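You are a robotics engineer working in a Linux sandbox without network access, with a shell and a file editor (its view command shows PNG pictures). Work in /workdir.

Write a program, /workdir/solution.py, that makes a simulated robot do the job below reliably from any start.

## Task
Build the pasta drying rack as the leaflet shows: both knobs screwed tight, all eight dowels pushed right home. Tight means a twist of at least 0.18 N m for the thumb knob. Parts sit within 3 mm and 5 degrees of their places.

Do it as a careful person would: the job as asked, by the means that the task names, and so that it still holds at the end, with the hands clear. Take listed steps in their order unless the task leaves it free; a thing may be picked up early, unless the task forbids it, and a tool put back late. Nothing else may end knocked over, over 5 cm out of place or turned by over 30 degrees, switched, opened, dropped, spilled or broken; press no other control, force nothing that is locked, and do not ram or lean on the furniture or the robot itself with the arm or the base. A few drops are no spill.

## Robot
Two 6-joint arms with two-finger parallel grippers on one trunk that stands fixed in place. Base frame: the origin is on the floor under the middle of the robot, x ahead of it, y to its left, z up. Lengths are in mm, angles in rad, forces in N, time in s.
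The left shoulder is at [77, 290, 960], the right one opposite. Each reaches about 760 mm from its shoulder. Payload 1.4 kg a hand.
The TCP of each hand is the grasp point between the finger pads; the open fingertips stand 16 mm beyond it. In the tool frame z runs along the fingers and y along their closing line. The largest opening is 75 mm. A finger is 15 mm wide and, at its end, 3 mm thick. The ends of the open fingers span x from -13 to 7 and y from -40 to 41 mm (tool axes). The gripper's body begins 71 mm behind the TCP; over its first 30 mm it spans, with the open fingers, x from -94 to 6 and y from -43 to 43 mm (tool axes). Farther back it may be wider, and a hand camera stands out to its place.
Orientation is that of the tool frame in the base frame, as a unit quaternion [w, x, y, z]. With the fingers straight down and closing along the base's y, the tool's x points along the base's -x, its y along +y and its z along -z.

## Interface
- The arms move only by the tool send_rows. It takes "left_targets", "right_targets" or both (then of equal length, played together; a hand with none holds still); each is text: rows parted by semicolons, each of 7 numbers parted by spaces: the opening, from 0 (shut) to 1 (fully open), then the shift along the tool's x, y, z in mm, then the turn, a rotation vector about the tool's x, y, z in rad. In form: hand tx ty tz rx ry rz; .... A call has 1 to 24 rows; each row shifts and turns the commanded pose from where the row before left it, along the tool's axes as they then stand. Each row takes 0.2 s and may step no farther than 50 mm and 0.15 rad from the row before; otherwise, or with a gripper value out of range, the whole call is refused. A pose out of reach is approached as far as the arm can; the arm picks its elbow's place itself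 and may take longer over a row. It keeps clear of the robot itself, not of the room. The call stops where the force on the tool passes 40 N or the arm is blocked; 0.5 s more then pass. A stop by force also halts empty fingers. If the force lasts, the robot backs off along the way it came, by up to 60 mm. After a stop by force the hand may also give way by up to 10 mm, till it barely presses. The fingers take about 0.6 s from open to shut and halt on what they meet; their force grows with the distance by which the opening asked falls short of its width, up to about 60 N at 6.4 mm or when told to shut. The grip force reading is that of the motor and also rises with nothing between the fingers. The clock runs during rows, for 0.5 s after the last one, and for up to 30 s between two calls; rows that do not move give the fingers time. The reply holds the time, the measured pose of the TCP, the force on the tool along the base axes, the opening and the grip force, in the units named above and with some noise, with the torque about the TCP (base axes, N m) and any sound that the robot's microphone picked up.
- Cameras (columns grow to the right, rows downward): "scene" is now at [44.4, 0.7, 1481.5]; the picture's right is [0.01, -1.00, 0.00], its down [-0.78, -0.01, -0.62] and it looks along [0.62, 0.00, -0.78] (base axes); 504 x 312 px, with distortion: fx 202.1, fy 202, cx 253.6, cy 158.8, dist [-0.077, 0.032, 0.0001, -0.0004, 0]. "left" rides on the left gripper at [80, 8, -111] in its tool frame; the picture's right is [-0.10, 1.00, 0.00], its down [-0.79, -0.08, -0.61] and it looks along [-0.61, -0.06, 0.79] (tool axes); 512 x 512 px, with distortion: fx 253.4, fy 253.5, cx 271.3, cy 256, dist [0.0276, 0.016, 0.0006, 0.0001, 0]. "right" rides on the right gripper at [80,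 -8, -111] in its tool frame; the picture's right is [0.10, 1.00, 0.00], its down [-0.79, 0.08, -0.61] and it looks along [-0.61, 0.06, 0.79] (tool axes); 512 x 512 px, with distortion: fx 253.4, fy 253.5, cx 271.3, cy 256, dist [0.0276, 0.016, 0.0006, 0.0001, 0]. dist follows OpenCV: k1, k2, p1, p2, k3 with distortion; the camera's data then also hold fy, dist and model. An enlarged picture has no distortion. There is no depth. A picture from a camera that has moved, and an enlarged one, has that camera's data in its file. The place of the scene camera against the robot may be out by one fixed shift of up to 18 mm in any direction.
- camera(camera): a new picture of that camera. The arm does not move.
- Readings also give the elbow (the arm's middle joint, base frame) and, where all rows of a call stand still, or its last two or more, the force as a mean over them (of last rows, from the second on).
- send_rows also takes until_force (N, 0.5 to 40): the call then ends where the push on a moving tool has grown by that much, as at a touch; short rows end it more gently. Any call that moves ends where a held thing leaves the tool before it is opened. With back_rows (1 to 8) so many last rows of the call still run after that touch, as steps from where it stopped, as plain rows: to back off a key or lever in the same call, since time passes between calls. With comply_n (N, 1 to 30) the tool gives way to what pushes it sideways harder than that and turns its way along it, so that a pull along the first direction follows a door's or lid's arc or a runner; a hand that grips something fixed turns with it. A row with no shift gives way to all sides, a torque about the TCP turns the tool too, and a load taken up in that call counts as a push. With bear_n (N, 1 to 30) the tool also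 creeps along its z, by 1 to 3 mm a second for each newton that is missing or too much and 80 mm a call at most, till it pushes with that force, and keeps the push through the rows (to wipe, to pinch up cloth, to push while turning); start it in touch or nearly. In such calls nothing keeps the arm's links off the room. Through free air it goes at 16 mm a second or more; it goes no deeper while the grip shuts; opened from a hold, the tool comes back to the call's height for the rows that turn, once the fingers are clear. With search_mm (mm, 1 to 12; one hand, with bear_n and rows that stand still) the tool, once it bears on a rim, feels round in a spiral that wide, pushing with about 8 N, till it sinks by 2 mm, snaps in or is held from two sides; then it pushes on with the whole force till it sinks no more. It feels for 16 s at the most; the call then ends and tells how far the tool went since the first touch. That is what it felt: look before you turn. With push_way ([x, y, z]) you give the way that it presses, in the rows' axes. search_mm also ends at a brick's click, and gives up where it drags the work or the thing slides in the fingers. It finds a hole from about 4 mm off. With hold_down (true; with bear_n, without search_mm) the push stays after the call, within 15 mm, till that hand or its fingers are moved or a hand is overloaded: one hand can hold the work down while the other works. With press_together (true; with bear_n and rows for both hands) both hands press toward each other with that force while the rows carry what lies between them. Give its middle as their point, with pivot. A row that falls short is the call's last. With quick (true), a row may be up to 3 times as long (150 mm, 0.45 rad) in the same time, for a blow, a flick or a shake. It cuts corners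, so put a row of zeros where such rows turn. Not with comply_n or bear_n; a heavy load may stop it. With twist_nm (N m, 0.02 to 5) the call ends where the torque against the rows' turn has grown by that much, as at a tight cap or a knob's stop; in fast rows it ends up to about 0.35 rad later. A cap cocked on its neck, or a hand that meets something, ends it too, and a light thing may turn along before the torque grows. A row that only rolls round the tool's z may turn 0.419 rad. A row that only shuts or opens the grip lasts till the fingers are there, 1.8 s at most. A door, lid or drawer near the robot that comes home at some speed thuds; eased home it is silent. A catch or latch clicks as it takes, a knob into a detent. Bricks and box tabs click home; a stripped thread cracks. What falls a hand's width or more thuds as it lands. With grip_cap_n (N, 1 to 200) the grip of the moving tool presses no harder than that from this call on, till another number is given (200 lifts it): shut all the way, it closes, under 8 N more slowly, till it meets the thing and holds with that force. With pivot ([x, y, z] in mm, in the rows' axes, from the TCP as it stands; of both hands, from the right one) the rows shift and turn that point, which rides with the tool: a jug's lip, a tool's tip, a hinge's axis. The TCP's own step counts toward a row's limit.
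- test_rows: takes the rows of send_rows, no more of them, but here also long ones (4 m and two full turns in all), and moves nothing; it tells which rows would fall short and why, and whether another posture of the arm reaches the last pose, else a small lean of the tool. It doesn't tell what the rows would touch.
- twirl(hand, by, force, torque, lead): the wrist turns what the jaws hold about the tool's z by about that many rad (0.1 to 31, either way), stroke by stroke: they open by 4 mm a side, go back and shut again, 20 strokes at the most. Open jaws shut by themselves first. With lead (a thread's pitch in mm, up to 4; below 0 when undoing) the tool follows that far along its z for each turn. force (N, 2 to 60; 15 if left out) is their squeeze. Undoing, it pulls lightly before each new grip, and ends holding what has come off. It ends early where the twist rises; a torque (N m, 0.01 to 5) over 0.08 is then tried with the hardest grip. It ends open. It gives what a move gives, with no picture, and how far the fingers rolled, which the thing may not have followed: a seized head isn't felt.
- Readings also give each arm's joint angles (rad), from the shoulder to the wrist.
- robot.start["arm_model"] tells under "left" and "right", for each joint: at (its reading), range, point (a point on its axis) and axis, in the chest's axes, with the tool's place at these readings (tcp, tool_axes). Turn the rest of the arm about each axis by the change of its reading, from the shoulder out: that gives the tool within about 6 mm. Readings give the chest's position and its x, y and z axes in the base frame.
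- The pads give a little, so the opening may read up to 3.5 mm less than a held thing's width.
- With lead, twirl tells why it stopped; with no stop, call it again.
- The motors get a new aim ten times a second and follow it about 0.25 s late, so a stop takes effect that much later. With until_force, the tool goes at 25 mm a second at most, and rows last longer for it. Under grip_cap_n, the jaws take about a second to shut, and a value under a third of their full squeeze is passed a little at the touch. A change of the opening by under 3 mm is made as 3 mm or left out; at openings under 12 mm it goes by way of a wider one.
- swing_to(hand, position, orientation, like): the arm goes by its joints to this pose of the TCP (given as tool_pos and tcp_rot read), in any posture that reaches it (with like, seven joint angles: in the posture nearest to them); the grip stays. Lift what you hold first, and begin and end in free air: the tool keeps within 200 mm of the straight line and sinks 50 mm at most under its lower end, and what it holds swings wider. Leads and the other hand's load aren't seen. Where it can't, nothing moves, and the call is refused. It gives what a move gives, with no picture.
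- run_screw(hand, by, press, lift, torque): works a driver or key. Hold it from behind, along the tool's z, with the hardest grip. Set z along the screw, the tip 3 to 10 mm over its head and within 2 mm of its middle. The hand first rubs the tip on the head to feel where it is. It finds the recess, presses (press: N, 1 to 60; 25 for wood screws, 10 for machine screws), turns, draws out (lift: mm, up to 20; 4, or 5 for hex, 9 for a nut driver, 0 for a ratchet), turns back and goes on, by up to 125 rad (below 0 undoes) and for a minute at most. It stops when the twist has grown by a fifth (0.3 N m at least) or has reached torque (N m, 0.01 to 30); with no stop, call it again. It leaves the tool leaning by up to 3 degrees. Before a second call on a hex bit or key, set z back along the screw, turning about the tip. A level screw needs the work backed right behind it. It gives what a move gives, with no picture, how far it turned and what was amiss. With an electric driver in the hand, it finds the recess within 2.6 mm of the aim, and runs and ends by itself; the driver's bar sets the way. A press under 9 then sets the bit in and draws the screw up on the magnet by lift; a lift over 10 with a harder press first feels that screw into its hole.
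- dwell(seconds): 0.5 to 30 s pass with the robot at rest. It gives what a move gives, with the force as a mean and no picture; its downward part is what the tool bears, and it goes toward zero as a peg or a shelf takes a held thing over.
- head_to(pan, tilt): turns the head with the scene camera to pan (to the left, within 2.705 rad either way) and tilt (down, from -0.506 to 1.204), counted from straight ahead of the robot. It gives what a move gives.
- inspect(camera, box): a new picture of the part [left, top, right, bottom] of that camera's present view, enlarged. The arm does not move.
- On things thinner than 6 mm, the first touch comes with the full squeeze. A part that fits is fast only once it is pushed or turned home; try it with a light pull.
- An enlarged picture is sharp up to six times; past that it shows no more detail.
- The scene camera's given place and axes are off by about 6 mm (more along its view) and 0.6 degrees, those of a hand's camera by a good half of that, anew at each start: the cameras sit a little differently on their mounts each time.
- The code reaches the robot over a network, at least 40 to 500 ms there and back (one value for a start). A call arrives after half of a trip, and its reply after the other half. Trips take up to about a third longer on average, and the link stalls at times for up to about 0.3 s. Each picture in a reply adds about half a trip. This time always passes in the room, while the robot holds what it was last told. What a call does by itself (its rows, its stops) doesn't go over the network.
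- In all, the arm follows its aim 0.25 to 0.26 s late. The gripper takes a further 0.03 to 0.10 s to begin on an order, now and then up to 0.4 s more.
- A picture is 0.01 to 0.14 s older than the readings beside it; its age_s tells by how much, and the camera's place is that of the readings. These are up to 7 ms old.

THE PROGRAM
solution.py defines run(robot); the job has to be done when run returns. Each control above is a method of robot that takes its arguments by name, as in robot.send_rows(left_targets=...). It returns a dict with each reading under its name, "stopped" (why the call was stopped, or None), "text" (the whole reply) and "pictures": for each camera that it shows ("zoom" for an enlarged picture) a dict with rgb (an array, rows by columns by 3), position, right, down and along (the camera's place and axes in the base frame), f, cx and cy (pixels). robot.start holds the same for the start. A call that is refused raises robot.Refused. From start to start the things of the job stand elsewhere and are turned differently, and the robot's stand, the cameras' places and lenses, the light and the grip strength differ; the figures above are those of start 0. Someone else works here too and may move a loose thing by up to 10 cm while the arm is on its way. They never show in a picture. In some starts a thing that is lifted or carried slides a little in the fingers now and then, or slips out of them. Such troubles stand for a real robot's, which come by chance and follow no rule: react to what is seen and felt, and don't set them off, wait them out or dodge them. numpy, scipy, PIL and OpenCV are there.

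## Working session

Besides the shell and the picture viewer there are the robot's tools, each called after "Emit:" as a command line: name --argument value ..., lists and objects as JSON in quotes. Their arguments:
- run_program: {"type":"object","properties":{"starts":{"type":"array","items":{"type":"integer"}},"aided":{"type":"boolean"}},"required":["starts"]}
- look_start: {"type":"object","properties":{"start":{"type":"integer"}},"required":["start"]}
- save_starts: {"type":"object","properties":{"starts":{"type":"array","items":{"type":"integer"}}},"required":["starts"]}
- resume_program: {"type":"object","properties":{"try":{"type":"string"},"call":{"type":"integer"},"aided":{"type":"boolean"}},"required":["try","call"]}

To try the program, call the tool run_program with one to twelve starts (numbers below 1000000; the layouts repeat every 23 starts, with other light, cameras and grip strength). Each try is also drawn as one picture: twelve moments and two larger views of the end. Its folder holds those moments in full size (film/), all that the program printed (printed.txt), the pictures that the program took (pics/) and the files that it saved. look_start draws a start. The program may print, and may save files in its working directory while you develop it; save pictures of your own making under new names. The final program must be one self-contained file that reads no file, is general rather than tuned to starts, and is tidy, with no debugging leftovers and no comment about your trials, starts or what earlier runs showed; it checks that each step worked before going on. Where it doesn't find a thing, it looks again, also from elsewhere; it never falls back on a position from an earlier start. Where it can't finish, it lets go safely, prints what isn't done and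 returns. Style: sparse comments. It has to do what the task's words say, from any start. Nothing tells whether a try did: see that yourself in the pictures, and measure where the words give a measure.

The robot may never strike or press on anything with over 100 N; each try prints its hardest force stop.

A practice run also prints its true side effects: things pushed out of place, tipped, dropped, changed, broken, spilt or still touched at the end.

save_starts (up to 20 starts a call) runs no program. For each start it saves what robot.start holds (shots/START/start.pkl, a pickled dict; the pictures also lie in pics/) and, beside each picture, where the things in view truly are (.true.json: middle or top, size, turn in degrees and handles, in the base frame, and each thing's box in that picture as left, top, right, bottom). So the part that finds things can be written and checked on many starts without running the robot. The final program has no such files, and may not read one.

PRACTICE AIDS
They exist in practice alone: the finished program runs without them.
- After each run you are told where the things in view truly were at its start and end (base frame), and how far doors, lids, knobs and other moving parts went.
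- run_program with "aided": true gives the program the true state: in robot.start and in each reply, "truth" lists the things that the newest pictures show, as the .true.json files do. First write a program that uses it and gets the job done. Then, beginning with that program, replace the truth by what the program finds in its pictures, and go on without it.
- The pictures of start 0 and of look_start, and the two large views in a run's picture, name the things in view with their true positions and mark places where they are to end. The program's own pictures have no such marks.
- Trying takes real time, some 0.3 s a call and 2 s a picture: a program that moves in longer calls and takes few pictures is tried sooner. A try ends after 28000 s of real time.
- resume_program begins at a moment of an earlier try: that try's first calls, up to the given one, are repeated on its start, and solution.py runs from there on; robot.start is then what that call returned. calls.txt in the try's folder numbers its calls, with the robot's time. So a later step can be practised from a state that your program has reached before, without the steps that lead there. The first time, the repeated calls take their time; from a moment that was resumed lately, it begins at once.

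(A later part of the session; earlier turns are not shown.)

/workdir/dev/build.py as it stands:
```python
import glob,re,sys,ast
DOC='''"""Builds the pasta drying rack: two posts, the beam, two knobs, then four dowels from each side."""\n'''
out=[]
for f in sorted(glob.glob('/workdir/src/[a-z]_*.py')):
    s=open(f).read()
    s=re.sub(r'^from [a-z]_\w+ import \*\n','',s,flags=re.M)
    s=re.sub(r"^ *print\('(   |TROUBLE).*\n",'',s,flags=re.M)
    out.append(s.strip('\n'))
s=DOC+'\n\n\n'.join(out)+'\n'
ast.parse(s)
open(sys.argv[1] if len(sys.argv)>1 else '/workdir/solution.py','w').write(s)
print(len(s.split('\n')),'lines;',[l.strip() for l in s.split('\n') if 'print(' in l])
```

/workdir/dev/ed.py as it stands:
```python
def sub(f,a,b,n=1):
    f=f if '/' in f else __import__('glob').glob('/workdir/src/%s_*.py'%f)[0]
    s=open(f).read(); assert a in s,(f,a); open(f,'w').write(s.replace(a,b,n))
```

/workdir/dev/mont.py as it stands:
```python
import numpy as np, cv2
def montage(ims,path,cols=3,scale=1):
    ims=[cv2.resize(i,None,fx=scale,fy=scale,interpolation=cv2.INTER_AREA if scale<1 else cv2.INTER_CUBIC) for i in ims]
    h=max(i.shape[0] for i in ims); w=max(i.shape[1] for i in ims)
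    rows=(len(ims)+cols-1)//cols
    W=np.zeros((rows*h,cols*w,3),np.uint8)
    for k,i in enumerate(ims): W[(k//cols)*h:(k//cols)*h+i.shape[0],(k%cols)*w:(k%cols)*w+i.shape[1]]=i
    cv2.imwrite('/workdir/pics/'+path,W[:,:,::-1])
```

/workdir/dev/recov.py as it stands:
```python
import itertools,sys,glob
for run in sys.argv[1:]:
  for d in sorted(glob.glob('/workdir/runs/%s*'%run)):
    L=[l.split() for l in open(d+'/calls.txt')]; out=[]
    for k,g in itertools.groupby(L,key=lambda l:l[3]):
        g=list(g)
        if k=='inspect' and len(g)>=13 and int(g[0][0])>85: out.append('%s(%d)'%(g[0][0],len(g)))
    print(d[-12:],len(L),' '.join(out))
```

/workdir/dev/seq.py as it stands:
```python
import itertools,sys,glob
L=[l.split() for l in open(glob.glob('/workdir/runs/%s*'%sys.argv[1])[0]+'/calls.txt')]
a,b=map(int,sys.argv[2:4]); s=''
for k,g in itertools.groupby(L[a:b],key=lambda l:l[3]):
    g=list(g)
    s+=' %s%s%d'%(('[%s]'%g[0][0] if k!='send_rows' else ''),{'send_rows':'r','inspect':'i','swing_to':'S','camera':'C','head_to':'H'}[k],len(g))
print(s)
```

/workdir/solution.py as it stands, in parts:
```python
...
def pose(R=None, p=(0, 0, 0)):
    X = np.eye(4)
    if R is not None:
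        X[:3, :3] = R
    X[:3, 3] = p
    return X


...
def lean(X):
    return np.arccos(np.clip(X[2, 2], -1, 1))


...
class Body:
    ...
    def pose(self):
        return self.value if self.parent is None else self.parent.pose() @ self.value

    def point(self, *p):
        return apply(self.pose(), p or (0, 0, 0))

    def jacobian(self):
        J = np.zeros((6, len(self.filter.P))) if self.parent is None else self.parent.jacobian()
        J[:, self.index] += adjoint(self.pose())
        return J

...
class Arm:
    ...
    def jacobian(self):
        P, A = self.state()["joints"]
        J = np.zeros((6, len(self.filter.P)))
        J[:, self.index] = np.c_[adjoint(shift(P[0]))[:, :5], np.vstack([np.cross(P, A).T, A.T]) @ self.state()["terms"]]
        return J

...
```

```bash
cd /workdir; cat dev/byc.py; for x in "079_start507 319" "079_start514 333" "080_start517 285" "080_start523 316" "080_start525 293" "080_start527 444" "081_start533 240" "081_start539 534"; do set -- $x; echo "$1: $(python3 dev/seq.py $1 $(($2-42)) $(($2+24)))"; done
```

```text
"""byc.py RUN call... : pictures of these calls of an unaided run."""
import sys,glob,cv2,os
from mont import montage
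run=sorted(glob.glob("/workdir/runs/%s*"%sys.argv[1]))[0]
calls=[l.split() for l in open(run+'/calls.txt')]
pc=[int(c[0]) for c in calls if c[3] in('inspect','camera')]
pics=[p for p in sorted(glob.glob(run+'/pics/*.png'),key=lambda p:int(os.path.basename(p).split('_')[0])) if not os.path.basename(p).startswith('000')]
assert len(pics)==len(pc),(len(pics),len(pc))
m=dict(zip(pc,pics)); ims=[]
for a in sys.argv[2:]:
    im=cv2.imread(m[int(a)])[:,:,::-1].copy(); cv2.putText(im,a,(5,30),0,1,(255,255,0),2); ims.append(im)
montage(ims,'m.png',4,0.6)
079_start507:  r2 [280]i3 r6 [289]i3 r6 [298]i3 r6 [307]i3 r8 [318]S1 [319]i18 r2 [339]i5
079_start514:  r5 [297]i5 r14 [316]i5 r2 [323]i3 r1 [327]i2 r1 [330]S1 r1 [332]S1 [333]i17 r1 [351]i2 r5
080_start517:  r7 [251]i4 r8 [263]i4 r2 [269]i3 r1 [273]i2 r5 [280]S1 r2 [283]S2 [285]i18 r1 [304]i2 r4
080_start523:  r5 [280]i5 r13 [298]i5 r2 [305]i3 r1 [309]i2 r2 [313]S1 r1 [315]S1 [316]i17 r2 [335]i2 r4
080_start525:  [252]i2 r11 [265]i4 r8 [277]i4 r2 [283]i3 r1 [287]i2 r1 [290]S1 r1 [292]S1 [293]i18 r1 [312]i2 r4
080_start527:  r1 [404]i1 r6 [411]i1 r7 [419]i1 r5 [425]i1 r5 [431]i1 r11 [443]S1 [444]i17 r1 [462]i1 r2 [465]i1 r3
081_start533:  r14 [213]i4 r7 [224]i4 r2 [230]i3 r1 [234]i2 r1 [237]S1 r1 [239]S1 [240]i18 r1 [259]i2 r4
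081_start539:  r9 [502]i1 r14 [517]i1 r12 [530]i2 r1 [533]S1 [534]i25
```

```bash
cd /workdir/dev; cat > /tmp/t2.py <<'EOF'
import sys,glob,cv2,os
from mont import montage
ims=[]
for run,cs in (("079_start514",(327,328,337)),("080_start517",(273,274,289)),("080_start523",(309,310,320)),("080_start525",(287,288,297)),("081_start533",(234,235,244)),("079_start507",(307,309,323)),("080_start527",(425,431,448)),("081_start539",(530,531,536))):
    d='/workdir/runs/'+run
    calls=[l.split() for l in open(d+'/calls.txt')]
    pc=[int(c[0]) for c in calls if c[3] in('inspect','camera')]
    pics=[p for p in sorted(glob.glob(d+'/pics/*.png'),key=lambda p:int(os.path.basename(p).split('_')[0])) if not os.path.basename(p).startswith('000')]
    m=dict(zip(pc,pics))
    for a in cs:
        im=cv2.imread(m[a])[:,:,::-1].copy(); im=cv2.resize(im,(400,int(400*im.shape[0]/im.shape[1]))); cv2.putText(im,'%s %d'%(run[-3:],a),(5,30),0,1,(255,255,0),2); ims.append(im)
montage(ims,'m.png',6,0.7)
EOF
PYTHONPATH=.:$PYTHONPATH python3 /tmp/t2.py
```

```text
(no output)
```

View /workdir/pics/m.png

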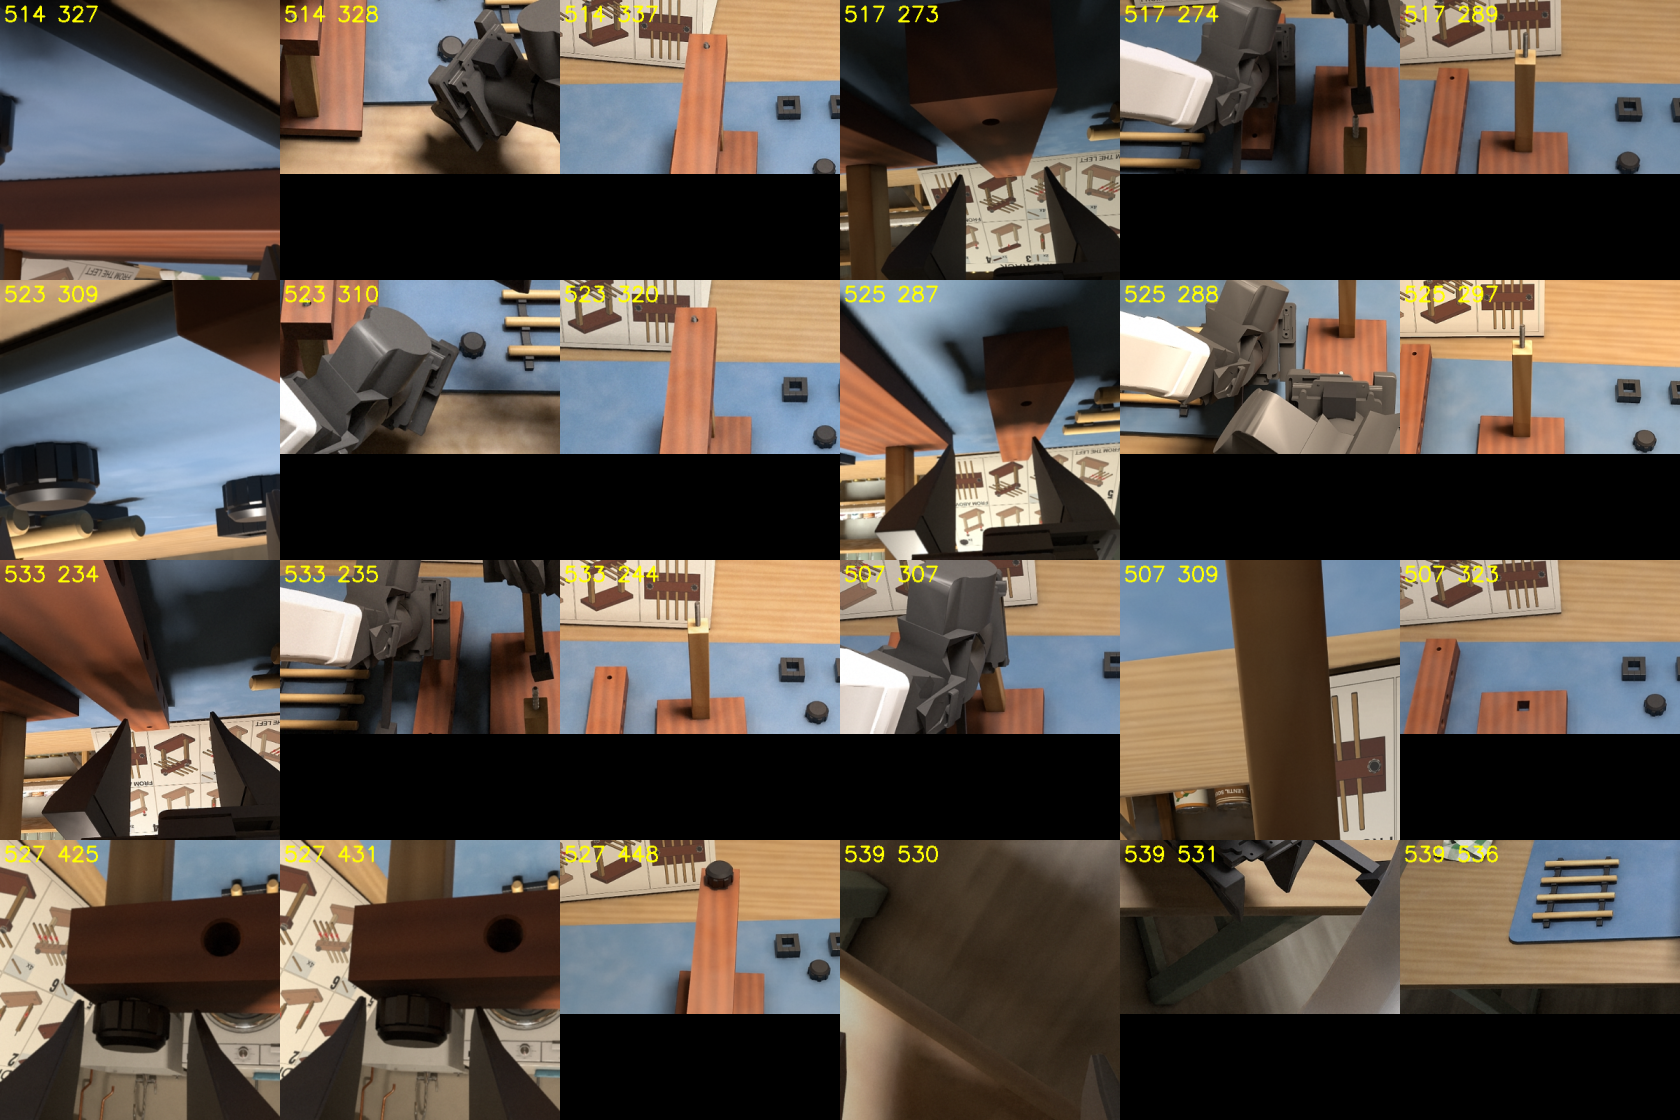

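```bash
cd /workdir
cat > /tmp/e.py <<'EOF'
from ed import sub
sub('a','''def lean(X):
    return np.arccos(np.clip(X[2, 2], -1, 1))


''','')
sub('e','eye, C, camera_rows = camera.point(), camera.pose(), camera.jacobian()','eye, camera_rows = camera.point(), camera.jacobian()')
sub('i','for merit, arm, body, symmetry, grip, k in sorted(options','for _, arm, body, symmetry, grip, k in sorted(options')
EOF
cd dev; python3 - < /tmp/e.py; cd ..; python3 dev/build.py | cut -c1-20; diff solution.py bak/solution_079.py; cp solution.py bak/solution_082.py; rm -rf bak/src_082; cp -r src bak/src_082; python3 -c "import solution" && echo imports
```

```text
2789 lines; ['print(
107a108,111
> def lean(X):
>     return np.arccos(np.clip(X[2, 2], -1, 1))
> 
> 
894c898
<         eye, camera_rows = camera.point(), camera.jacobian()
---
>         eye, C, camera_rows = camera.point(), camera.pose(), camera.jacobian()
1816c1820
<         for _, arm, body, symmetry, grip, k in sorted(options, key=lambda option: -option[0]):
---
>         for merit, arm, body, symmetry, grip, k in sorted(options, key=lambda option: -option[0]):
imports
```

Emit:
run_program --starts '[544,545,546,547,548,549,550,551,552,553,554,555]'

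```text
start 544: the program ran to its end; ended at 1926 s after 1246 calls; force stops 0; side effects: none; picture: runs/082_start544/film.png
truly, at the start (base frame, mm): pasta rack foot middle [555.0, -23.0, 762.0], turned -93.0 degrees; pasta rack post middle [629.0, -156.0, 864.0], turned -93.0 degrees; pasta rack post middle [626.0, -236.0, 864.0], turned -93.0 degrees; pasta rack beam middle [411.0, 116.0, 767.0], turned 79.0 degrees; drying dowel middle [434.0, 283.0, 766.0], turned 177.0 degrees; drying dowel middle [474.0, 281.0, 766.0], turned 177.0 degrees; drying dowel middle [514.0, 279.0, 766.0], turned 177.0 degrees; drying dowel middle [554.0, 278.0, 766.0], turned 177.0 degrees; drying dowel middle [407.0, -316.0, 766.0], turned 177.0 degrees; drying dowel middle [447.0, -318.0, 766.0], turned 177.0 degrees; drying dowel middle [487.0, -320.0, 766.0], turned 177.0 degrees; drying dowel middle [527.0, -322.0, 766.0], turned 177.0 degrees; thumb knob middle [544.0, -191.0, 760.0], turned -4.0 degrees; thumb knob middle [395.0, -164.0, 760.0], turned -153.0 degrees; blue work board middle [535.0, -22.0, 754.0], turned -93.0 degrees
truly, at the end (base frame, mm): pasta rack foot middle [452.0, -23.0, 762.0], turned -91.0 degrees; pasta rack post middle [552.0, -25.0, 866.0], turned -93.0 degrees; pasta rack post middle [352.0, -22.0, 866.0], turned -93.0 degrees; pasta rack beam middle [452.0, -23.0, 957.0], turned 89.0 degrees; drying dowel middle [516.0, 53.0, 954.0], turned 177.0 degrees; drying dowel middle [474.0, 54.0, 955.0], turned 174.0 degrees; drying dowel middle [432.0, 55.0, 955.0], turned 99.0 degrees; drying dowel middle [390.0, 56.0, 955.0], turned 91.0 degrees; drying dowel middle [513.0, -102.0, 955.0], turned 3.0 degrees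; drying dowel middle [471.0, -101.0, 954.0], turned 5.0 degrees; drying dowel middle [428.0, -100.0, 955.0], turned 10.0 degrees; drying dowel middle [388.0, -99.0, 955.0], turned 91.0 degrees; thumb knob middle [352.0, -22.0, 980.0], turned -119.0 degrees; thumb knob middle [552.0, -25.0, 980.0], turned 81.0 degrees
The rack is built; the knobs took 0.40 and 0.35 N m.

start 545: the program ran to its end; ended at 1898 s after 1536 calls; force stops 0; side effects: none; picture: runs/082_start545/film.png
truly, at the start (base frame, mm): pasta rack foot middle [561.0, -13.0, 762.0], turned -90.0 degrees; pasta rack post middle [641.0, -143.0, 864.0], turned -90.0 degrees; pasta rack post middle [642.0, -223.0, 864.0], turned -90.0 degrees; pasta rack beam middle [450.0, 132.0, 767.0], turned 74.0 degrees; drying dowel middle [426.0, 286.0, 766.0], turned -180.0 degrees; drying dowel middle [466.0, 287.0, 766.0], turned -180.0 degrees; drying dowel middle [506.0, 287.0, 766.0], turned -180.0 degrees; drying dowel middle [546.0, 287.0, 766.0], turned -180.0 degrees; drying dowel middle [427.0, -314.0, 766.0], turned -180.0 degrees; drying dowel middle [467.0, -313.0, 766.0], turned -180.0 degrees; drying dowel middle [507.0, -313.0, 766.0], turned -180.0 degrees; drying dowel middle [547.0, -313.0, 766.0], turned -180.0 degrees; thumb knob middle [539.0, -115.0, 760.0], turned 31.0 degrees; thumb knob middle [400.0, -175.0, 760.0], turned -119.0 degrees; blue work board middle [541.0, -13.0, 754.0], turned -90.0 degrees
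truly, at the end (base frame, mm): pasta rack foot middle [486.0, -17.0, 762.0], turned -91.0 degrees; pasta rack post middle [585.0, -18.0, 866.0], turned -92.0 degrees; pasta rack post middle [386.0, -15.0, 866.0], turned -93.0 degrees; pasta rack beam middle [485.0, -17.0, 957.0], turned 89.0 degrees; drying dowel middle [549.0, 59.0, 954.0], turned 177.0 degrees; drying dowel middle [508.0, 60.0, 955.0], turned 174.0 degrees; drying dowel middle [465.0, 60.0, 955.0], turned 93.0 degrees; drying dowel middle [423.0, 61.0, 955.0], turned 174.0 degrees; drying dowel middle [546.0, -96.0, 955.0], turned 4.0 degrees; drying dowel middle [505.0, -95.0, 955.0], turned 4.0 degrees; drying dowel middle [463.0, -94.0, 955.0], turned 54.0 degrees; drying dowel middle [420.0, -94.0, 955.0], turned 4.0 degrees; thumb knob middle [386.0, -15.0, 980.0], turned -101.0 degrees; thumb knob middle [585.0, -18.0, 980.0], turned 131.0 degrees
The rack is built; the knobs took 0.34 and 0.35 N m.

start 546: the program ran to its end; ended at 1590 s after 1395 calls; force stops 0; side effects: none; picture: runs/082_start546/film.png
truly, at the start (base frame, mm): pasta rack foot middle [518.0, 87.0, 762.0], turned -103.0 degrees; pasta rack post middle [646.0, -51.0, 864.0], turned -91.0 degrees; pasta rack post middle [645.0, -131.0, 864.0], turned -91.0 degrees; pasta rack beam middle [569.0, 235.0, 767.0], turned -91.0 degrees; drying dowel middle [436.0, 382.0, 766.0], turned 179.0 degrees; drying dowel middle [476.0, 382.0, 766.0], turned 179.0 degrees; drying dowel middle [516.0, 381.0, 766.0], turned 179.0 degrees; drying dowel middle [556.0, 381.0, 766.0], turned 179.0 degrees; drying dowel middle [429.0, -218.0, 766.0], turned 179.0 degrees; drying dowel middle [469.0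, -218.0, 766.0], turned 179.0 degrees; drying dowel middle [509.0, -219.0, 766.0], turned 179.0 degrees; drying dowel middle [549.0, -219.0, 766.0], turned 179.0 degrees; thumb knob middle [563.0, -88.0, 760.0], turned 27.0 degrees; thumb knob middle [410.0, -38.0, 760.0], turned -175.0 degrees; yellow t-shirt middle [660.0, -497.0, 772.0], its own corners (two of the hem, then the upper outer ends) [[665.0, -576.0, 741.0], [656.0, -504.0, 741.0], [759.0, -448.0, 741.0], [584.0, -552.0, 741.0]], the middle of its top edge [683.0, -413.0, 745.0], 20% lying open
truly, at the end (base frame, mm): pasta rack foot middle [463.0, 73.0, 762.0], turned -90.0 degrees; pasta rack post middle [563.0, 73.0, 866.0], turned -92.0 degrees; pasta rack post middle [363.0, 73.0, 866.0], turned -2.0 degrees; pasta rack beam middle [462.0, 73.0, 957.0], turned -90.0 degrees; drying dowel middle [525.0, 151.0, 954.0], turned 178.0 degrees; drying dowel middle [484.0, 151.0, 954.0], turned 174.0 degrees; drying dowel middle [441.0, 151.0, 954.0], turned 175.0 degrees; drying dowel middle [400.0, 151.0, 955.0], turned 175.0 degrees; drying dowel middle [526.0, -4.0, 955.0], turned 2.0 degrees; drying dowel middle [484.0, -4.0, 954.0], turned 6.0 degrees; drying dowel middle [442.0, -4.0, 955.0], turned 41.0 degrees; drying dowel middle [400.0, -4.0, 955.0], turned 91.0 degrees; thumb knob middle [363.0, 73.0, 980.0], turned -93.0 degrees; thumb knob middle [563.0, 73.0, 980.0], turned 20.0 degrees; yellow t-shirt middle [660.0, -497.0, 772.0], its own corners (two of the hem, then the upper outer ends) [[665.0, -576.0, 741.0], [656.0, -504.0, 741.0], [759.0, -448.0, 741.0], [584.0, -552.0, 741.0]], the middle of its top edge [683.0, -413.0, 745.0], 20% lying open
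The rack is built; the knobs took 0.35 and 0.39 N m.

start 547: the program ran to its end; ended at 1688 s after 1211 calls; force stops 0; side effects: none; picture: runs/082_start547/film.png
truly, at the start (base frame, mm): pasta rack foot middle [533.0, 8.0, 762.0], turned -87.0 degrees; pasta rack post middle [592.0, -159.0, 864.0], turned -90.0 degrees; pasta rack beam middle [413.0, 148.0, 767.0], turned -87.0 degrees; drying dowel middle [375.0, 270.0, 766.0], turned -180.0 degrees; drying dowel middle [415.0, 270.0, 766.0], turned -180.0 degrees; drying dowel middle [455.0, 270.0, 766.0], turned -180.0 degrees; drying dowel middle [495.0, 271.0, 766.0], turned -180.0 degrees; drying dowel middle [378.0, -330.0, 766.0], turned -180.0 degrees; drying dowel middle [418.0, -330.0, 766.0], turned -180.0 degrees; drying dowel middle [458.0, -330.0, 766.0], turned -180.0 degrees; drying dowel middle [498.0, -329.0, 766.0], turned -180.0 degrees; thumb knob middle [524.0, -200.0, 760.0], turned -137.0 degrees; thumb knob middle [346.0, -157.0, 760.0], turned -175.0 degrees; blue work board middle [492.0, -29.0, 754.0], turned -90.0 degrees; checked towel middle [624.0, 520.0, 764.0], its own corners [[522.0, 606.0, 745.0], [599.0, 526.0, 741.0], [743.0, 528.0, 741.0], [658.0, 412.0, 742.0]], 16% lying open
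truly, at the end (base frame, mm): pasta rack foot middle [424.0, -2.0, 762.0], turned -91.0 degrees; pasta rack post middle [524.0, -3.0, 866.0], turned -92.0 degrees; pasta rack post middle [324.0, 0.0, 866.0], turned -93.0 degrees; pasta rack beam middle [423.0, -3.0, 957.0], turned -91.0 degrees; drying dowel middle [488.0, 74.0, 955.0], turned 174.0 degrees; drying dowel middle [445.0, 74.0, 955.0], turned 174.0 degrees; drying dowel middle [404.0, 75.0, 955.0], turned 100.0 degrees; drying dowel middle [362.0, 76.0, 955.0], turned 91.0 degrees; drying dowel middle [485.0, -81.0, 955.0], turned 63.0 degrees; drying dowel middle [443.0, -80.0, 955.0], turned 87.0 degrees; drying dowel middle [401.0, -80.0, 955.0], turned 6.0 degrees; drying dowel middle [359.0, -79.0, 955.0], turned 4.0 degrees; thumb knob middle [324.0, 0.0, 980.0], turned 111.0 degrees; thumb knob middle [524.0, -3.0, 980.0], turned -23.0 degrees; checked towel middle [624.0, 520.0, 764.0], its own corners [[522.0, 606.0, 745.0], [599.0, 526.0, 741.0], [743.0, 528.0, 741.0], [658.0, 412.0, 742.0]], 16% lying open; yellow t-shirt middle [610.0, -597.0, 772.0], its own corners (two of the hem, then the upper outer ends) [[615.0, -676.0, 741.0], [606.0, -604.0, 741.0], [709.0, -548.0, 741.0], [534.0, -652.0, 741.0]], the middle of its top edge [633.0, -513.0, 745.0], 20% lying open
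The rack is built; the knobs took 0.37 and 0.42 N m.

start 548: the program ran to its end; ended at 1692 s after 1263 calls; force stops 0; side effects: none; picture: runs/082_start548/film.png
truly, at the start (base frame, mm): pasta rack foot middle [457.0, -40.0, 762.0], turned -116.0 degrees; pasta rack post middle [628.0, -173.0, 864.0], turned -92.0 degrees; pasta rack post middle [625.0, -253.0, 864.0], turned -92.0 degrees; pasta rack beam middle [494.0, 110.0, 767.0], turned 89.0 degrees; drying dowel middle [431.0, 265.0, 766.0], turned 178.0 degrees; drying dowel middle [471.0, 264.0, 766.0], turned 178.0 degrees; drying dowel middle [511.0, 262.0, 766.0], turned 178.0 degrees; drying dowel middle [551.0, 261.0, 766.0], turned 178.0 degrees; drying dowel middle [407.0, -334.0, 766.0], turned 178.0 degrees; drying dowel middle [447.0, -336.0, 766.0], turned 178.0 degrees; drying dowel middle [487.0, -337.0, 766.0], turned 178.0 degrees; drying dowel middle [527.0, -339.0, 766.0], turned 178.0 degrees; thumb knob middle [538.0, -187.0, 760.0], turned 178.0 degrees; thumb knob middle [369.0, -190.0, 760.0], turned -51.0 degrees; blue work board middle [534.0, -39.0, 754.0], turned -92.0 degrees
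truly, at the end (base frame, mm): pasta rack foot middle [446.0, -16.0, 762.0], turned -92.0 degrees; pasta rack post middle [346.0, -12.0, 866.0], turned -94.0 degrees; pasta rack post middle [546.0, -20.0, 866.0], turned -94.0 degrees; pasta rack beam middle [446.0, -16.0, 957.0], turned 88.0 degrees; drying dowel middle [511.0, 59.0, 954.0], turned 176.0 degrees; drying dowel middle [469.0, 60.0, 955.0], turned 173.0 degrees; drying dowel middle [428.0, 62.0, 955.0], turned 92.0 degrees; drying dowel middle [384.0, 63.0, 955.0], turned 103.0 degrees; drying dowel middle [506.0, -96.0, 955.0], turned 3.0 degrees; drying dowel middle [464.0, -94.0, 955.0], turned 86.0 degrees; drying dowel middle [422.0, -93.0, 955.0], turned 62.0 degrees; drying dowel middle [379.0, -92.0, 955.0], turned 3.0 degrees; thumb knob middle [346.0, -12.0, 980.0], turned 57.0 degrees; thumb knob middle [546.0, -20.0, 980.0], turned -163.0 degrees
The rack is built; the knobs took 0.39 and 0.43 N m.

start 549: the program ran to its end; ended at 1462 s after 1299 calls; force stops 0; side effects: none; picture: runs/082_start549/film.png
truly, at the start (base frame, mm): pasta rack foot middle [551.0, -2.0, 762.0], turned 76.0 degrees; pasta rack post middle [646.0, -155.0, 864.0], turned -89.0 degrees; pasta rack post middle [646.0, -235.0, 864.0], turned -89.0 degrees; pasta rack beam middle [563.0, 129.0, 767.0], turned -89.0 degrees; drying dowel middle [426.0, 273.0, 766.0], turned -179.0 degrees; drying dowel middle [466.0, 273.0, 766.0], turned -179.0 degrees; drying dowel middle [506.0, 274.0, 766.0], turned -179.0 degrees; drying dowel middle [546.0, 274.0, 766.0], turned -179.0 degrees; drying dowel middle [432.0, -327.0, 766.0], turned -179.0 degrees; drying dowel middle [472.0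, -327.0, 766.0], turned -179.0 degrees; drying dowel middle [512.0, -326.0, 766.0], turned -179.0 degrees; drying dowel middle [552.0, -326.0, 766.0], turned -179.0 degrees; thumb knob middle [552.0, -148.0, 760.0], turned 2.0 degrees; thumb knob middle [407.0, -160.0, 760.0], turned 76.0 degrees
truly, at the end (base frame, mm): pasta rack foot middle [462.0, -6.0, 762.0], turned 89.0 degrees; pasta rack post middle [562.0, -8.0, 866.0], turned -93.0 degrees; pasta rack post middle [362.0, -4.0, 866.0], turned -93.0 degrees; pasta rack beam middle [462.0, -6.0, 957.0], turned -91.0 degrees; drying dowel middle [526.0, 70.0, 955.0], turned 177.0 degrees; drying dowel middle [483.0, 71.0, 955.0], turned 174.0 degrees; drying dowel middle [442.0, 71.0, 955.0], turned 96.0 degrees; drying dowel middle [400.0, 72.0, 955.0], turned 92.0 degrees; drying dowel middle [524.0, -84.0, 955.0], turned 4.0 degrees; drying dowel middle [482.0, -84.0, 955.0], turned 5.0 degrees; drying dowel middle [439.0, -83.0, 955.0], turned 4.0 degrees; drying dowel middle [397.0, -83.0, 955.0], turned 4.0 degrees; thumb knob middle [362.0, -4.0, 980.0], turned -126.0 degrees; thumb knob middle [562.0, -8.0, 980.0], turned -19.0 degrees
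The rack is built; the knobs took 0.40 and 0.36 N m.

start 550: the program ran to its end; ended at 1677 s after 1410 calls; force stops 0; side effects: none; picture: runs/082_start550/film.png
truly, at the start (base frame, mm): pasta rack foot middle [470.0, 22.0, 762.0], turned 94.0 degrees; pasta rack post middle [645.0, -98.0, 864.0], turned -88.0 degrees; pasta rack post middle [647.0, -177.0, 864.0], turned -88.0 degrees; pasta rack beam middle [463.0, 137.0, 767.0], turned 94.0 degrees; drying dowel middle [416.0, 325.0, 766.0], turned -178.0 degrees; drying dowel middle [456.0, 327.0, 766.0], turned -178.0 degrees; drying dowel middle [496.0, 328.0, 766.0], turned -178.0 degrees; drying dowel middle [536.0, 329.0, 766.0], turned -178.0 degrees; drying dowel middle [435.0, -274.0, 766.0], turned -178.0 degrees; drying dowel middle [475.0, -273.0, 766.0], turned -178.0 degrees; drying dowel middle [515.0, -272.0, 766.0], turned -178.0 degrees; drying dowel middle [555.0, -270.0, 766.0], turned -178.0 degrees; thumb knob middle [599.0, -140.0, 760.0], turned -137.0 degrees; thumb knob middle [432.0, -132.0, 760.0], turned 78.0 degrees; blue work board middle [541.0, 29.0, 754.0], turned -88.0 degrees
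truly, at the end (base frame, mm): pasta rack foot middle [458.0, 5.0, 762.0], turned 89.0 degrees; pasta rack post middle [358.0, 6.0, 866.0], turned -93.0 degrees; pasta rack post middle [558.0, 4.0, 866.0], turned -92.0 degrees; pasta rack beam middle [458.0, 4.0, 957.0], turned 89.0 degrees; drying dowel middle [522.0, 81.0, 954.0], turned 177.0 degrees; drying dowel middle [480.0, 81.0, 955.0], turned 174.0 degrees; drying dowel middle [438.0, 82.0, 955.0], turned 99.0 degrees; drying dowel middle [396.0, 82.0, 955.0], turned 174.0 degrees; drying dowel middle [520.0, -74.0, 955.0], turned 5.0 degrees; drying dowel middle [478.0, -74.0, 955.0], turned 4.0 degrees; drying dowel middle [436.0, -73.0, 955.0], turned 70.0 degrees; drying dowel middle [395.0, -72.0, 955.0], turned 89.0 degrees; thumb knob middle [358.0, 6.0, 980.0], turned 70.0 degrees; thumb knob middle [558.0, 4.0, 980.0], turned -61.0 degrees; yellow t-shirt middle [660.0, -547.0, 772.0], its own corners (two of the hem, then the upper outer ends) [[665.0, -626.0, 741.0], [656.0, -554.0, 741.0], [759.0, -498.0, 741.0], [584.0, -602.0, 741.0]], the middle of its top edge [683.0, -463.0, 745.0], 20% lying open
The rack is built; the knobs took 0.48 and 0.36 N m.

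start 551: the program ran to its end; ended at 1617 s after 1261 calls; force stops 0; side effects: none; picture: runs/082_start551/film.png
truly, at the start (base frame, mm): pasta rack foot middle [465.0, -41.0, 762.0], turned -89.0 degrees; pasta rack post middle [547.0, -169.0, 864.0], turned -89.0 degrees; pasta rack post middle [549.0, -249.0, 864.0], turned -89.0 degrees; pasta rack beam middle [421.0, 109.0, 767.0], turned 90.0 degrees; drying dowel middle [326.0, 257.0, 766.0], turned -179.0 degrees; drying dowel middle [366.0, 258.0, 766.0], turned -179.0 degrees; drying dowel middle [406.0, 258.0, 766.0], turned -179.0 degrees; drying dowel middle [446.0, 259.0, 766.0], turned -179.0 degrees; drying dowel middle [335.0, -343.0, 766.0], turned -179.0 degrees; drying dowel middle [375.0, -342.0, 766.0], turned -179.0 degrees; drying dowel middle [415.0, -341.0, 766.0], turned -179.0 degrees; drying dowel middle [455.0, -341.0, 766.0], turned -179.0 degrees; thumb knob middle [461.0, -149.0, 760.0], turned 89.0 degrees; thumb knob middle [367.0, -182.0, 760.0], turned -89.0 degrees; blue work board middle [445.0, -41.0, 754.0], turned -89.0 degrees
truly, at the end (base frame, mm): pasta rack foot middle [403.0, -19.0, 762.0], turned -88.0 degrees; pasta rack post middle [303.0, -21.0, 866.0], turned 0.0 degrees; pasta rack post middle [503.0, -16.0, 866.0], turned -90.0 degrees; pasta rack beam middle [403.0, -19.0, 957.0], turned 92.0 degrees; drying dowel middle [463.0, 60.0, 955.0], turned 177.0 degrees; drying dowel middle [421.0, 59.0, 955.0], turned 177.0 degrees; drying dowel middle [379.0, 58.0, 955.0], turned 177.0 degrees; drying dowel middle [338.0, 56.0, 955.0], turned 96.0 degrees; drying dowel middle [468.0, -95.0, 955.0], turned 80.0 degrees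; drying dowel middle [426.0, -96.0, 955.0], turned 89.0 degrees; drying dowel middle [384.0, -97.0, 955.0], turned 48.0 degrees; drying dowel middle [341.0, -98.0, 955.0], turned 6.0 degrees; thumb knob middle [303.0, -21.0, 980.0], turned -30.0 degrees; thumb knob middle [503.0, -16.0, 980.0], turned 150.0 degrees; yellow t-shirt middle [560.0, -597.0, 772.0], its own corners (two of the hem, then the upper outer ends) [[565.0, -676.0, 741.0], [556.0, -604.0, 741.0], [659.0, -548.0, 741.0], [484.0, -652.0, 741.0]], the middle of its top edge [583.0, -513.0, 745.0], 20% lying open; checked towel middle [574.0, 520.0, 764.0], its own corners [[472.0, 606.0, 745.0], [549.0, 526.0, 741.0], [693.0, 528.0, 741.0], [608.0, 412.0, 742.0]], 16% lying open
The rack is built; the knobs took 0.44 and 0.37 N m.

start 552: the program ran to its end; ended at 1747 s after 1563 calls; force stops 0; side effects: none; picture: runs/082_start552/film.png
truly, at the start (base frame, mm): pasta rack foot middle [495.0, 1.0, 762.0], turned -88.0 degrees; pasta rack post middle [683.0, -113.0, 864.0], turned -90.0 degrees; pasta rack post middle [683.0, -193.0, 864.0], turned -90.0 degrees; pasta rack beam middle [471.0, 155.0, 767.0], turned 78.0 degrees; drying dowel middle [464.0, 315.0, 766.0], turned -179.0 degrees; drying dowel middle [504.0, 315.0, 766.0], turned -179.0 degrees; drying dowel middle [544.0, 316.0, 766.0], turned -179.0 degrees; drying dowel middle [584.0, 316.0, 766.0], turned -179.0 degrees; drying dowel middle [469.0, -285.0, 766.0], turned -180.0 degrees; drying dowel middle [509.0, -285.0, 766.0], turned -180.0 degrees; drying dowel middle [549.0, -284.0, 766.0], turned -180.0 degrees; drying dowel middle [589.0, -284.0, 766.0], turned -180.0 degrees; thumb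 knob middle [621.0, -136.0, 760.0], turned -23.0 degrees; thumb knob middle [432.0, -150.0, 760.0], turned -31.0 degrees
truly, at the end (base frame, mm): pasta rack foot middle [494.0, 1.0, 762.0], turned -88.0 degrees; pasta rack post middle [395.0, -3.0, 866.0], turned -89.0 degrees; pasta rack post middle [594.0, 4.0, 866.0], turned -89.0 degrees; pasta rack beam middle [494.0, 0.0, 957.0], turned 92.0 degrees; drying dowel middle [554.0, 79.0, 955.0], turned -180.0 degrees; drying dowel middle [513.0, 78.0, 955.0], turned 177.0 degrees; drying dowel middle [470.0, 77.0, 954.0], turned 177.0 degrees; drying dowel middle [428.0, 75.0, 954.0], turned 177.0 degrees; drying dowel middle [560.0, -75.0, 955.0], turned 4.0 degrees; drying dowel middle [518.0, -77.0, 955.0], turned 7.0 degrees; drying dowel middle [476.0, -78.0, 955.0], turned 94.0 degrees; drying dowel middle [435.0, -79.0, 955.0], turned 74.0 degrees; thumb knob middle [395.0, -3.0, 980.0], turned -172.0 degrees; thumb knob middle [594.0, 4.0, 980.0], turned -146.0 degrees
The rack is built; the knobs took 0.35 and 0.34 N m.

start 553: the program ran to its end; ended at 1669 s after 1226 calls; force stops 0; side effects: none; picture: runs/082_start553/film.png
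truly, at the start (base frame, mm): pasta rack foot middle [526.0, 108.0, 762.0], turned -90.0 degrees; pasta rack post middle [606.0, -22.0, 864.0], turned -90.0 degrees; pasta rack post middle [606.0, -102.0, 864.0], turned -90.0 degrees; pasta rack beam middle [525.0, 263.0, 767.0], turned -90.0 degrees; drying dowel middle [390.0, 408.0, 766.0], turned -180.0 degrees; drying dowel middle [430.0, 408.0, 766.0], turned -180.0 degrees; drying dowel middle [470.0, 408.0, 766.0], turned -180.0 degrees; drying dowel middle [510.0, 408.0, 766.0], turned -180.0 degrees; drying dowel middle [391.0, -192.0, 766.0], turned -180.0 degrees; drying dowel middle [431.0, -192.0, 766.0], turned -180.0 degrees; drying dowel middle [471.0, -192.0, 766.0], turned -180.0 degrees; drying dowel middle [511.0, -192.0, 766.0], turned -180.0 degrees; thumb knob middle [542.0, -51.0, 760.0], turned -103.0 degrees; thumb knob middle [386.0, 14.0, 760.0], turned -91.0 degrees; blue work board middle [506.0, 108.0, 754.0], turned -90.0 degrees
truly, at the end (base frame, mm): pasta rack foot middle [431.0, 128.0, 762.0], turned -88.0 degrees; pasta rack post middle [531.0, 131.0, 866.0], turned -90.0 degrees; pasta rack post middle [332.0, 126.0, 866.0], turned -91.0 degrees; pasta rack beam middle [431.0, 128.0, 957.0], turned -88.0 degrees; drying dowel middle [493.0, 207.0, 954.0], turned 176.0 degrees; drying dowel middle [450.0, 206.0, 954.0], turned 177.0 degrees; drying dowel middle [409.0, 205.0, 954.0], turned 176.0 degrees; drying dowel middle [367.0, 203.0, 955.0], turned 176.0 degrees; drying dowel middle [497.0, 53.0, 955.0], turned 7.0 degrees; drying dowel middle [455.0, 51.0, 954.0], turned 8.0 degrees; drying dowel middle [412.0, 50.0, 955.0], turned 6.0 degrees; drying dowel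 middle [370.0, 49.0, 955.0], turned 93.0 degrees; thumb knob middle [332.0, 126.0, 980.0], turned 150.0 degrees; thumb knob middle [531.0, 131.0, 980.0], turned 93.0 degrees; yellow t-shirt middle [610.0, -447.0, 772.0], its own corners (two of the hem, then the upper outer ends) [[615.0, -526.0, 741.0], [606.0, -454.0, 741.0], [709.0, -398.0, 741.0], [534.0, -502.0, 741.0]], the middle of its top edge [633.0, -363.0, 745.0], 20% lying open
The rack is built; the knobs took 0.34 and 0.35 N m.

start 554: the program ran to its end; ended at 2038 s after 1356 calls; force stops 0; side effects: none; picture: runs/082_start554/film.png
truly, at the start (base frame, mm): pasta rack foot middle [517.0, 82.0, 762.0], turned -89.0 degrees; pasta rack post middle [599.0, -47.0, 864.0], turned -89.0 degrees; pasta rack post middle [600.0, -127.0, 864.0], turned -89.0 degrees; pasta rack beam middle [475.0, 221.0, 767.0], turned 103.0 degrees; drying dowel middle [377.0, 380.0, 766.0], turned -179.0 degrees; drying dowel middle [417.0, 381.0, 766.0], turned -179.0 degrees; drying dowel middle [457.0, 381.0, 766.0], turned -179.0 degrees; drying dowel middle [497.0, 382.0, 766.0], turned -179.0 degrees; drying dowel middle [387.0, -220.0, 766.0], turned -179.0 degrees; drying dowel middle [427.0, -219.0, 766.0], turned -179.0 degrees; drying dowel middle [467.0, -219.0, 766.0], turned -179.0 degrees; drying dowel middle [507.0, -218.0, 766.0], turned -179.0 degrees; thumb knob middle [531.0, -36.0, 760.0], turned -146.0 degrees; thumb knob middle [349.0, -90.0, 760.0], turned -6.0 degrees; blue work board middle [497.0, 82.0, 754.0], turned -89.0 degrees
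truly, at the end (base frame, mm): pasta rack foot middle [413.0, 76.0, 762.0], turned -89.0 degrees; pasta rack post middle [513.0, 77.0, 866.0], turned -91.0 degrees; pasta rack post middle [313.0, 74.0, 866.0], turned -91.0 degrees; pasta rack beam middle [413.0, 76.0, 957.0], turned 91.0 degrees; drying dowel middle [475.0, 155.0, 954.0], turned 175.0 degrees; drying dowel middle [431.0, 154.0, 954.0], turned 177.0 degrees; drying dowel middle [390.0, 153.0, 954.0], turned 176.0 degrees; drying dowel middle [348.0, 152.0, 955.0], turned 177.0 degrees; drying dowel middle [477.0, 0.0, 955.0], turned 5.0 degrees; drying dowel middle [435.0, -1.0, 954.0], turned 7.0 degrees; drying dowel middle [394.0, -2.0, 955.0], turned 94.0 degrees; drying dowel middle [350.0, -2.0, 955.0], turned 163.0 degrees; thumb knob middle [313.0, 74.0, 980.0], turned 91.0 degrees; thumb knob middle [513.0, 77.0, 980.0], turned -83.0 degrees; yellow t-shirt middle [611.0, -497.0, 772.0], its own corners (two of the hem, then the upper outer ends) [[615.0, -576.0, 741.0], [607.0, -504.0, 741.0], [709.0, -448.0, 741.0], [534.0, -552.0, 741.0]], the middle of its top edge [633.0, -413.0, 745.0], 20% lying open
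The rack is built; the knobs took 0.39 and 0.34 N m.

start 555: the program ran to its end; ended at 1573 s after 1399 calls; force stops 0; side effects: none; picture: runs/082_start555/film.png
truly, at the start (base frame, mm): pasta rack foot middle [479.0, 9.0, 762.0], turned 91.0 degrees; pasta rack post middle [528.0, -114.0, 864.0], turned -91.0 degrees; pasta rack post middle [527.0, -194.0, 864.0], turned -91.0 degrees; pasta rack beam middle [473.0, 132.0, 767.0], turned -83.0 degrees; drying dowel middle [320.0, 319.0, 766.0], turned 179.0 degrees; drying dowel middle [360.0, 318.0, 766.0], turned 179.0 degrees; drying dowel middle [400.0, 318.0, 766.0], turned 179.0 degrees; drying dowel middle [440.0, 317.0, 766.0], turned 179.0 degrees; drying dowel middle [311.0, -281.0, 766.0], turned 179.0 degrees; drying dowel middle [351.0, -282.0, 766.0], turned 179.0 degrees; drying dowel middle [391.0, -282.0, 766.0], turned 179.0 degrees; drying dowel middle [431.0, -283.0, 766.0], turned 179.0 degrees; thumb knob middle [453.0, -104.0, 760.0], turned 93.0 degrees; thumb knob middle [218.0, -111.0, 748.0], turned -69.0 degrees; blue work board middle [430.0, 17.0, 754.0], turned -91.0 degrees; yellow t-shirt middle [560.0, -547.0, 772.0], its own corners (two of the hem, then the upper outer ends) [[565.0, -626.0, 741.0], [556.0, -554.0, 741.0], [659.0, -498.0, 741.0], [484.0, -602.0, 741.0]], the middle of its top edge [583.0, -463.0, 745.0], 20% lying open
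truly, at the end (base frame, mm): pasta rack foot middle [433.0, 0.0, 762.0], turned 89.0 degrees; pasta rack post middle [333.0, 2.0, 866.0], turned -3.0 degrees; pasta rack post middle [532.0, -2.0, 866.0], turned -92.0 degrees; pasta rack beam middle [432.0, -1.0, 957.0], turned -91.0 degrees; drying dowel middle [497.0, 76.0, 955.0], turned 175.0 degrees; drying dowel middle [455.0, 76.0, 955.0], turned 174.0 degrees; drying dowel middle [414.0, 77.0, 954.0], turned 173.0 degrees; drying dowel middle [370.0, 78.0, 955.0], turned 175.0 degrees; drying dowel middle [494.0, -79.0, 955.0], turned 4.0 degrees; drying dowel middle [452.0, -78.0, 955.0], turned 86.0 degrees; drying dowel middle [410.0, -77.0, 955.0], turned 83.0 degrees; drying dowel middle [368.0, -76.0, 955.0], turned 89.0 degrees; thumb knob middle [532.0, -2.0, 980.0], turned -110.0 degrees; thumb knob middle [333.0, 2.0, 980.0], turned 81.0 degrees; yellow t-shirt middle [560.0, -547.0, 772.0], its own corners (two of the hem, then the upper outer ends) [[565.0, -626.0, 741.0], [556.0, -554.0, 741.0], [659.0, -498.0, 741.0], [484.0, -602.0, 741.0]], the middle of its top edge [583.0, -463.0, 745.0], 20% lying open; checked towel middle [575.0, 570.0, 764.0], its own corners [[472.0, 656.0, 745.0], [549.0, 576.0, 741.0], [693.0, 578.0, 741.0], [609.0, 462.0, 742.0]], 16% lying open
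The rack is built; the knobs took 0.34 and 0.43 N m.
```

```bash
cd /workdir; cmp solution.py bak/solution_082.py && echo same; wc -l solution.py; python3 dev/recov.py 082; ls runs | grep ^082
```

```text
same
2788 solution.py
082_start544 1246 
082_start545 1536 477(17)
082_start546 1395 
082_start547 1211 494(17)
082_start548 1263 
082_start549 1299 321(17)
082_start550 1410 325(17) 450(17) 524(17)
082_start551 1261 
082_start552 1563 
082_start553 1226 
082_start554 1356 
082_start555 1399 
082_start544
082_start545
082_start546
082_start547
082_start548
082_start549
082_start550
082_start551
082_start552
082_start553
082_start554
082_start555
```

```bash
cd /workdir; cat dev/recov.py; cat dev/seq.py; cat dev/byc.py; for d in runs/082_*; do echo == $d; cat $d/printed.txt | head -30; wc -l $d/calls.txt; done
```

```text
import itertools,sys,glob
for run in sys.argv[1:]:
  for d in sorted(glob.glob('/workdir/runs/%s*'%run)):
    L=[l.split() for l in open(d+'/calls.txt')]; out=[]
    for k,g in itertools.groupby(L,key=lambda l:l[3]):
        g=list(g)
        if k=='inspect' and len(g)>=13 and int(g[0][0])>85: out.append('%s(%d)'%(g[0][0],len(g)))
    print(d[-12:],len(L),' '.join(out))
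import itertools,sys,glob
L=[l.split() for l in open(glob.glob('/workdir/runs/%s*'%sys.argv[1])[0]+'/calls.txt')]
a,b=map(int,sys.argv[2:4]); s=''
for k,g in itertools.groupby(L[a:b],key=lambda l:l[3]):
    g=list(g)
    s+=' %s%s%d'%(('[%s]'%g[0][0] if k!='send_rows' else ''),{'send_rows':'r','inspect':'i','swing_to':'S','camera':'C','head_to':'H'}[k],len(g))
print(s)
"""byc.py RUN call... : pictures of these calls of an unaided run."""
import sys,glob,cv2,os
from mont import montage
run=sorted(glob.glob("/workdir/runs/%s*"%sys.argv[1]))[0]
calls=[l.split() for l in open(run+'/calls.txt')]
pc=[int(c[0]) for c in calls if c[3] in('inspect','camera')]
pics=[p for p in sorted(glob.glob(run+'/pics/*.png'),key=lambda p:int(os.path.basename(p).split('_')[0])) if not os.path.basename(p).startswith('000')]
assert len(pics)==len(pc),(len(pics),len(pc))
m=dict(zip(pc,pics)); ims=[]
for a in sys.argv[2:]:
    im=cv2.imread(m[int(a)])[:,:,::-1].copy(); cv2.putText(im,a,(5,30),0,1,(255,255,0),2); ims.append(im)
montage(ims,'m.png',4,0.6)
== runs/082_start544
The rack is built; the knobs took 0.40 and 0.35 N m.
1246 runs/082_start544/calls.txt
== runs/082_start545
The rack is built; the knobs took 0.34 and 0.35 N m.
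1536 runs/082_start545/calls.txt
== runs/082_start546
The rack is built; the knobs took 0.35 and 0.39 N m.
1395 runs/082_start546/calls.txt
== runs/082_start547
The rack is built; the knobs took 0.37 and 0.42 N m.
1211 runs/082_start547/calls.txt
== runs/082_start548
The rack is built; the knobs took 0.39 and 0.43 N m.
1263 runs/082_start548/calls.txt
== runs/082_start549
The rack is built; the knobs took 0.40 and 0.36 N m.
1299 runs/082_start549/calls.txt
== runs/082_start550
The rack is built; the knobs took 0.48 and 0.36 N m.
1410 runs/082_start550/calls.txt
== runs/082_start551
The rack is built; the knobs took 0.44 and 0.37 N m.
1261 runs/082_start551/calls.txt
== runs/082_start552
The rack is built; the knobs took 0.35 and 0.34 N m.
1563 runs/082_start552/calls.txt
== runs/082_start553
The rack is built; the knobs took 0.34 and 0.35 N m.
1226 runs/082_start553/calls.txt
== runs/082_start554
The rack is built; the knobs took 0.39 and 0.34 N m.
1356 runs/082_start554/calls.txt
== runs/082_start555
The rack is built; the knobs took 0.34 and 0.43 N m.
1399 runs/082_start555/calls.txt
```

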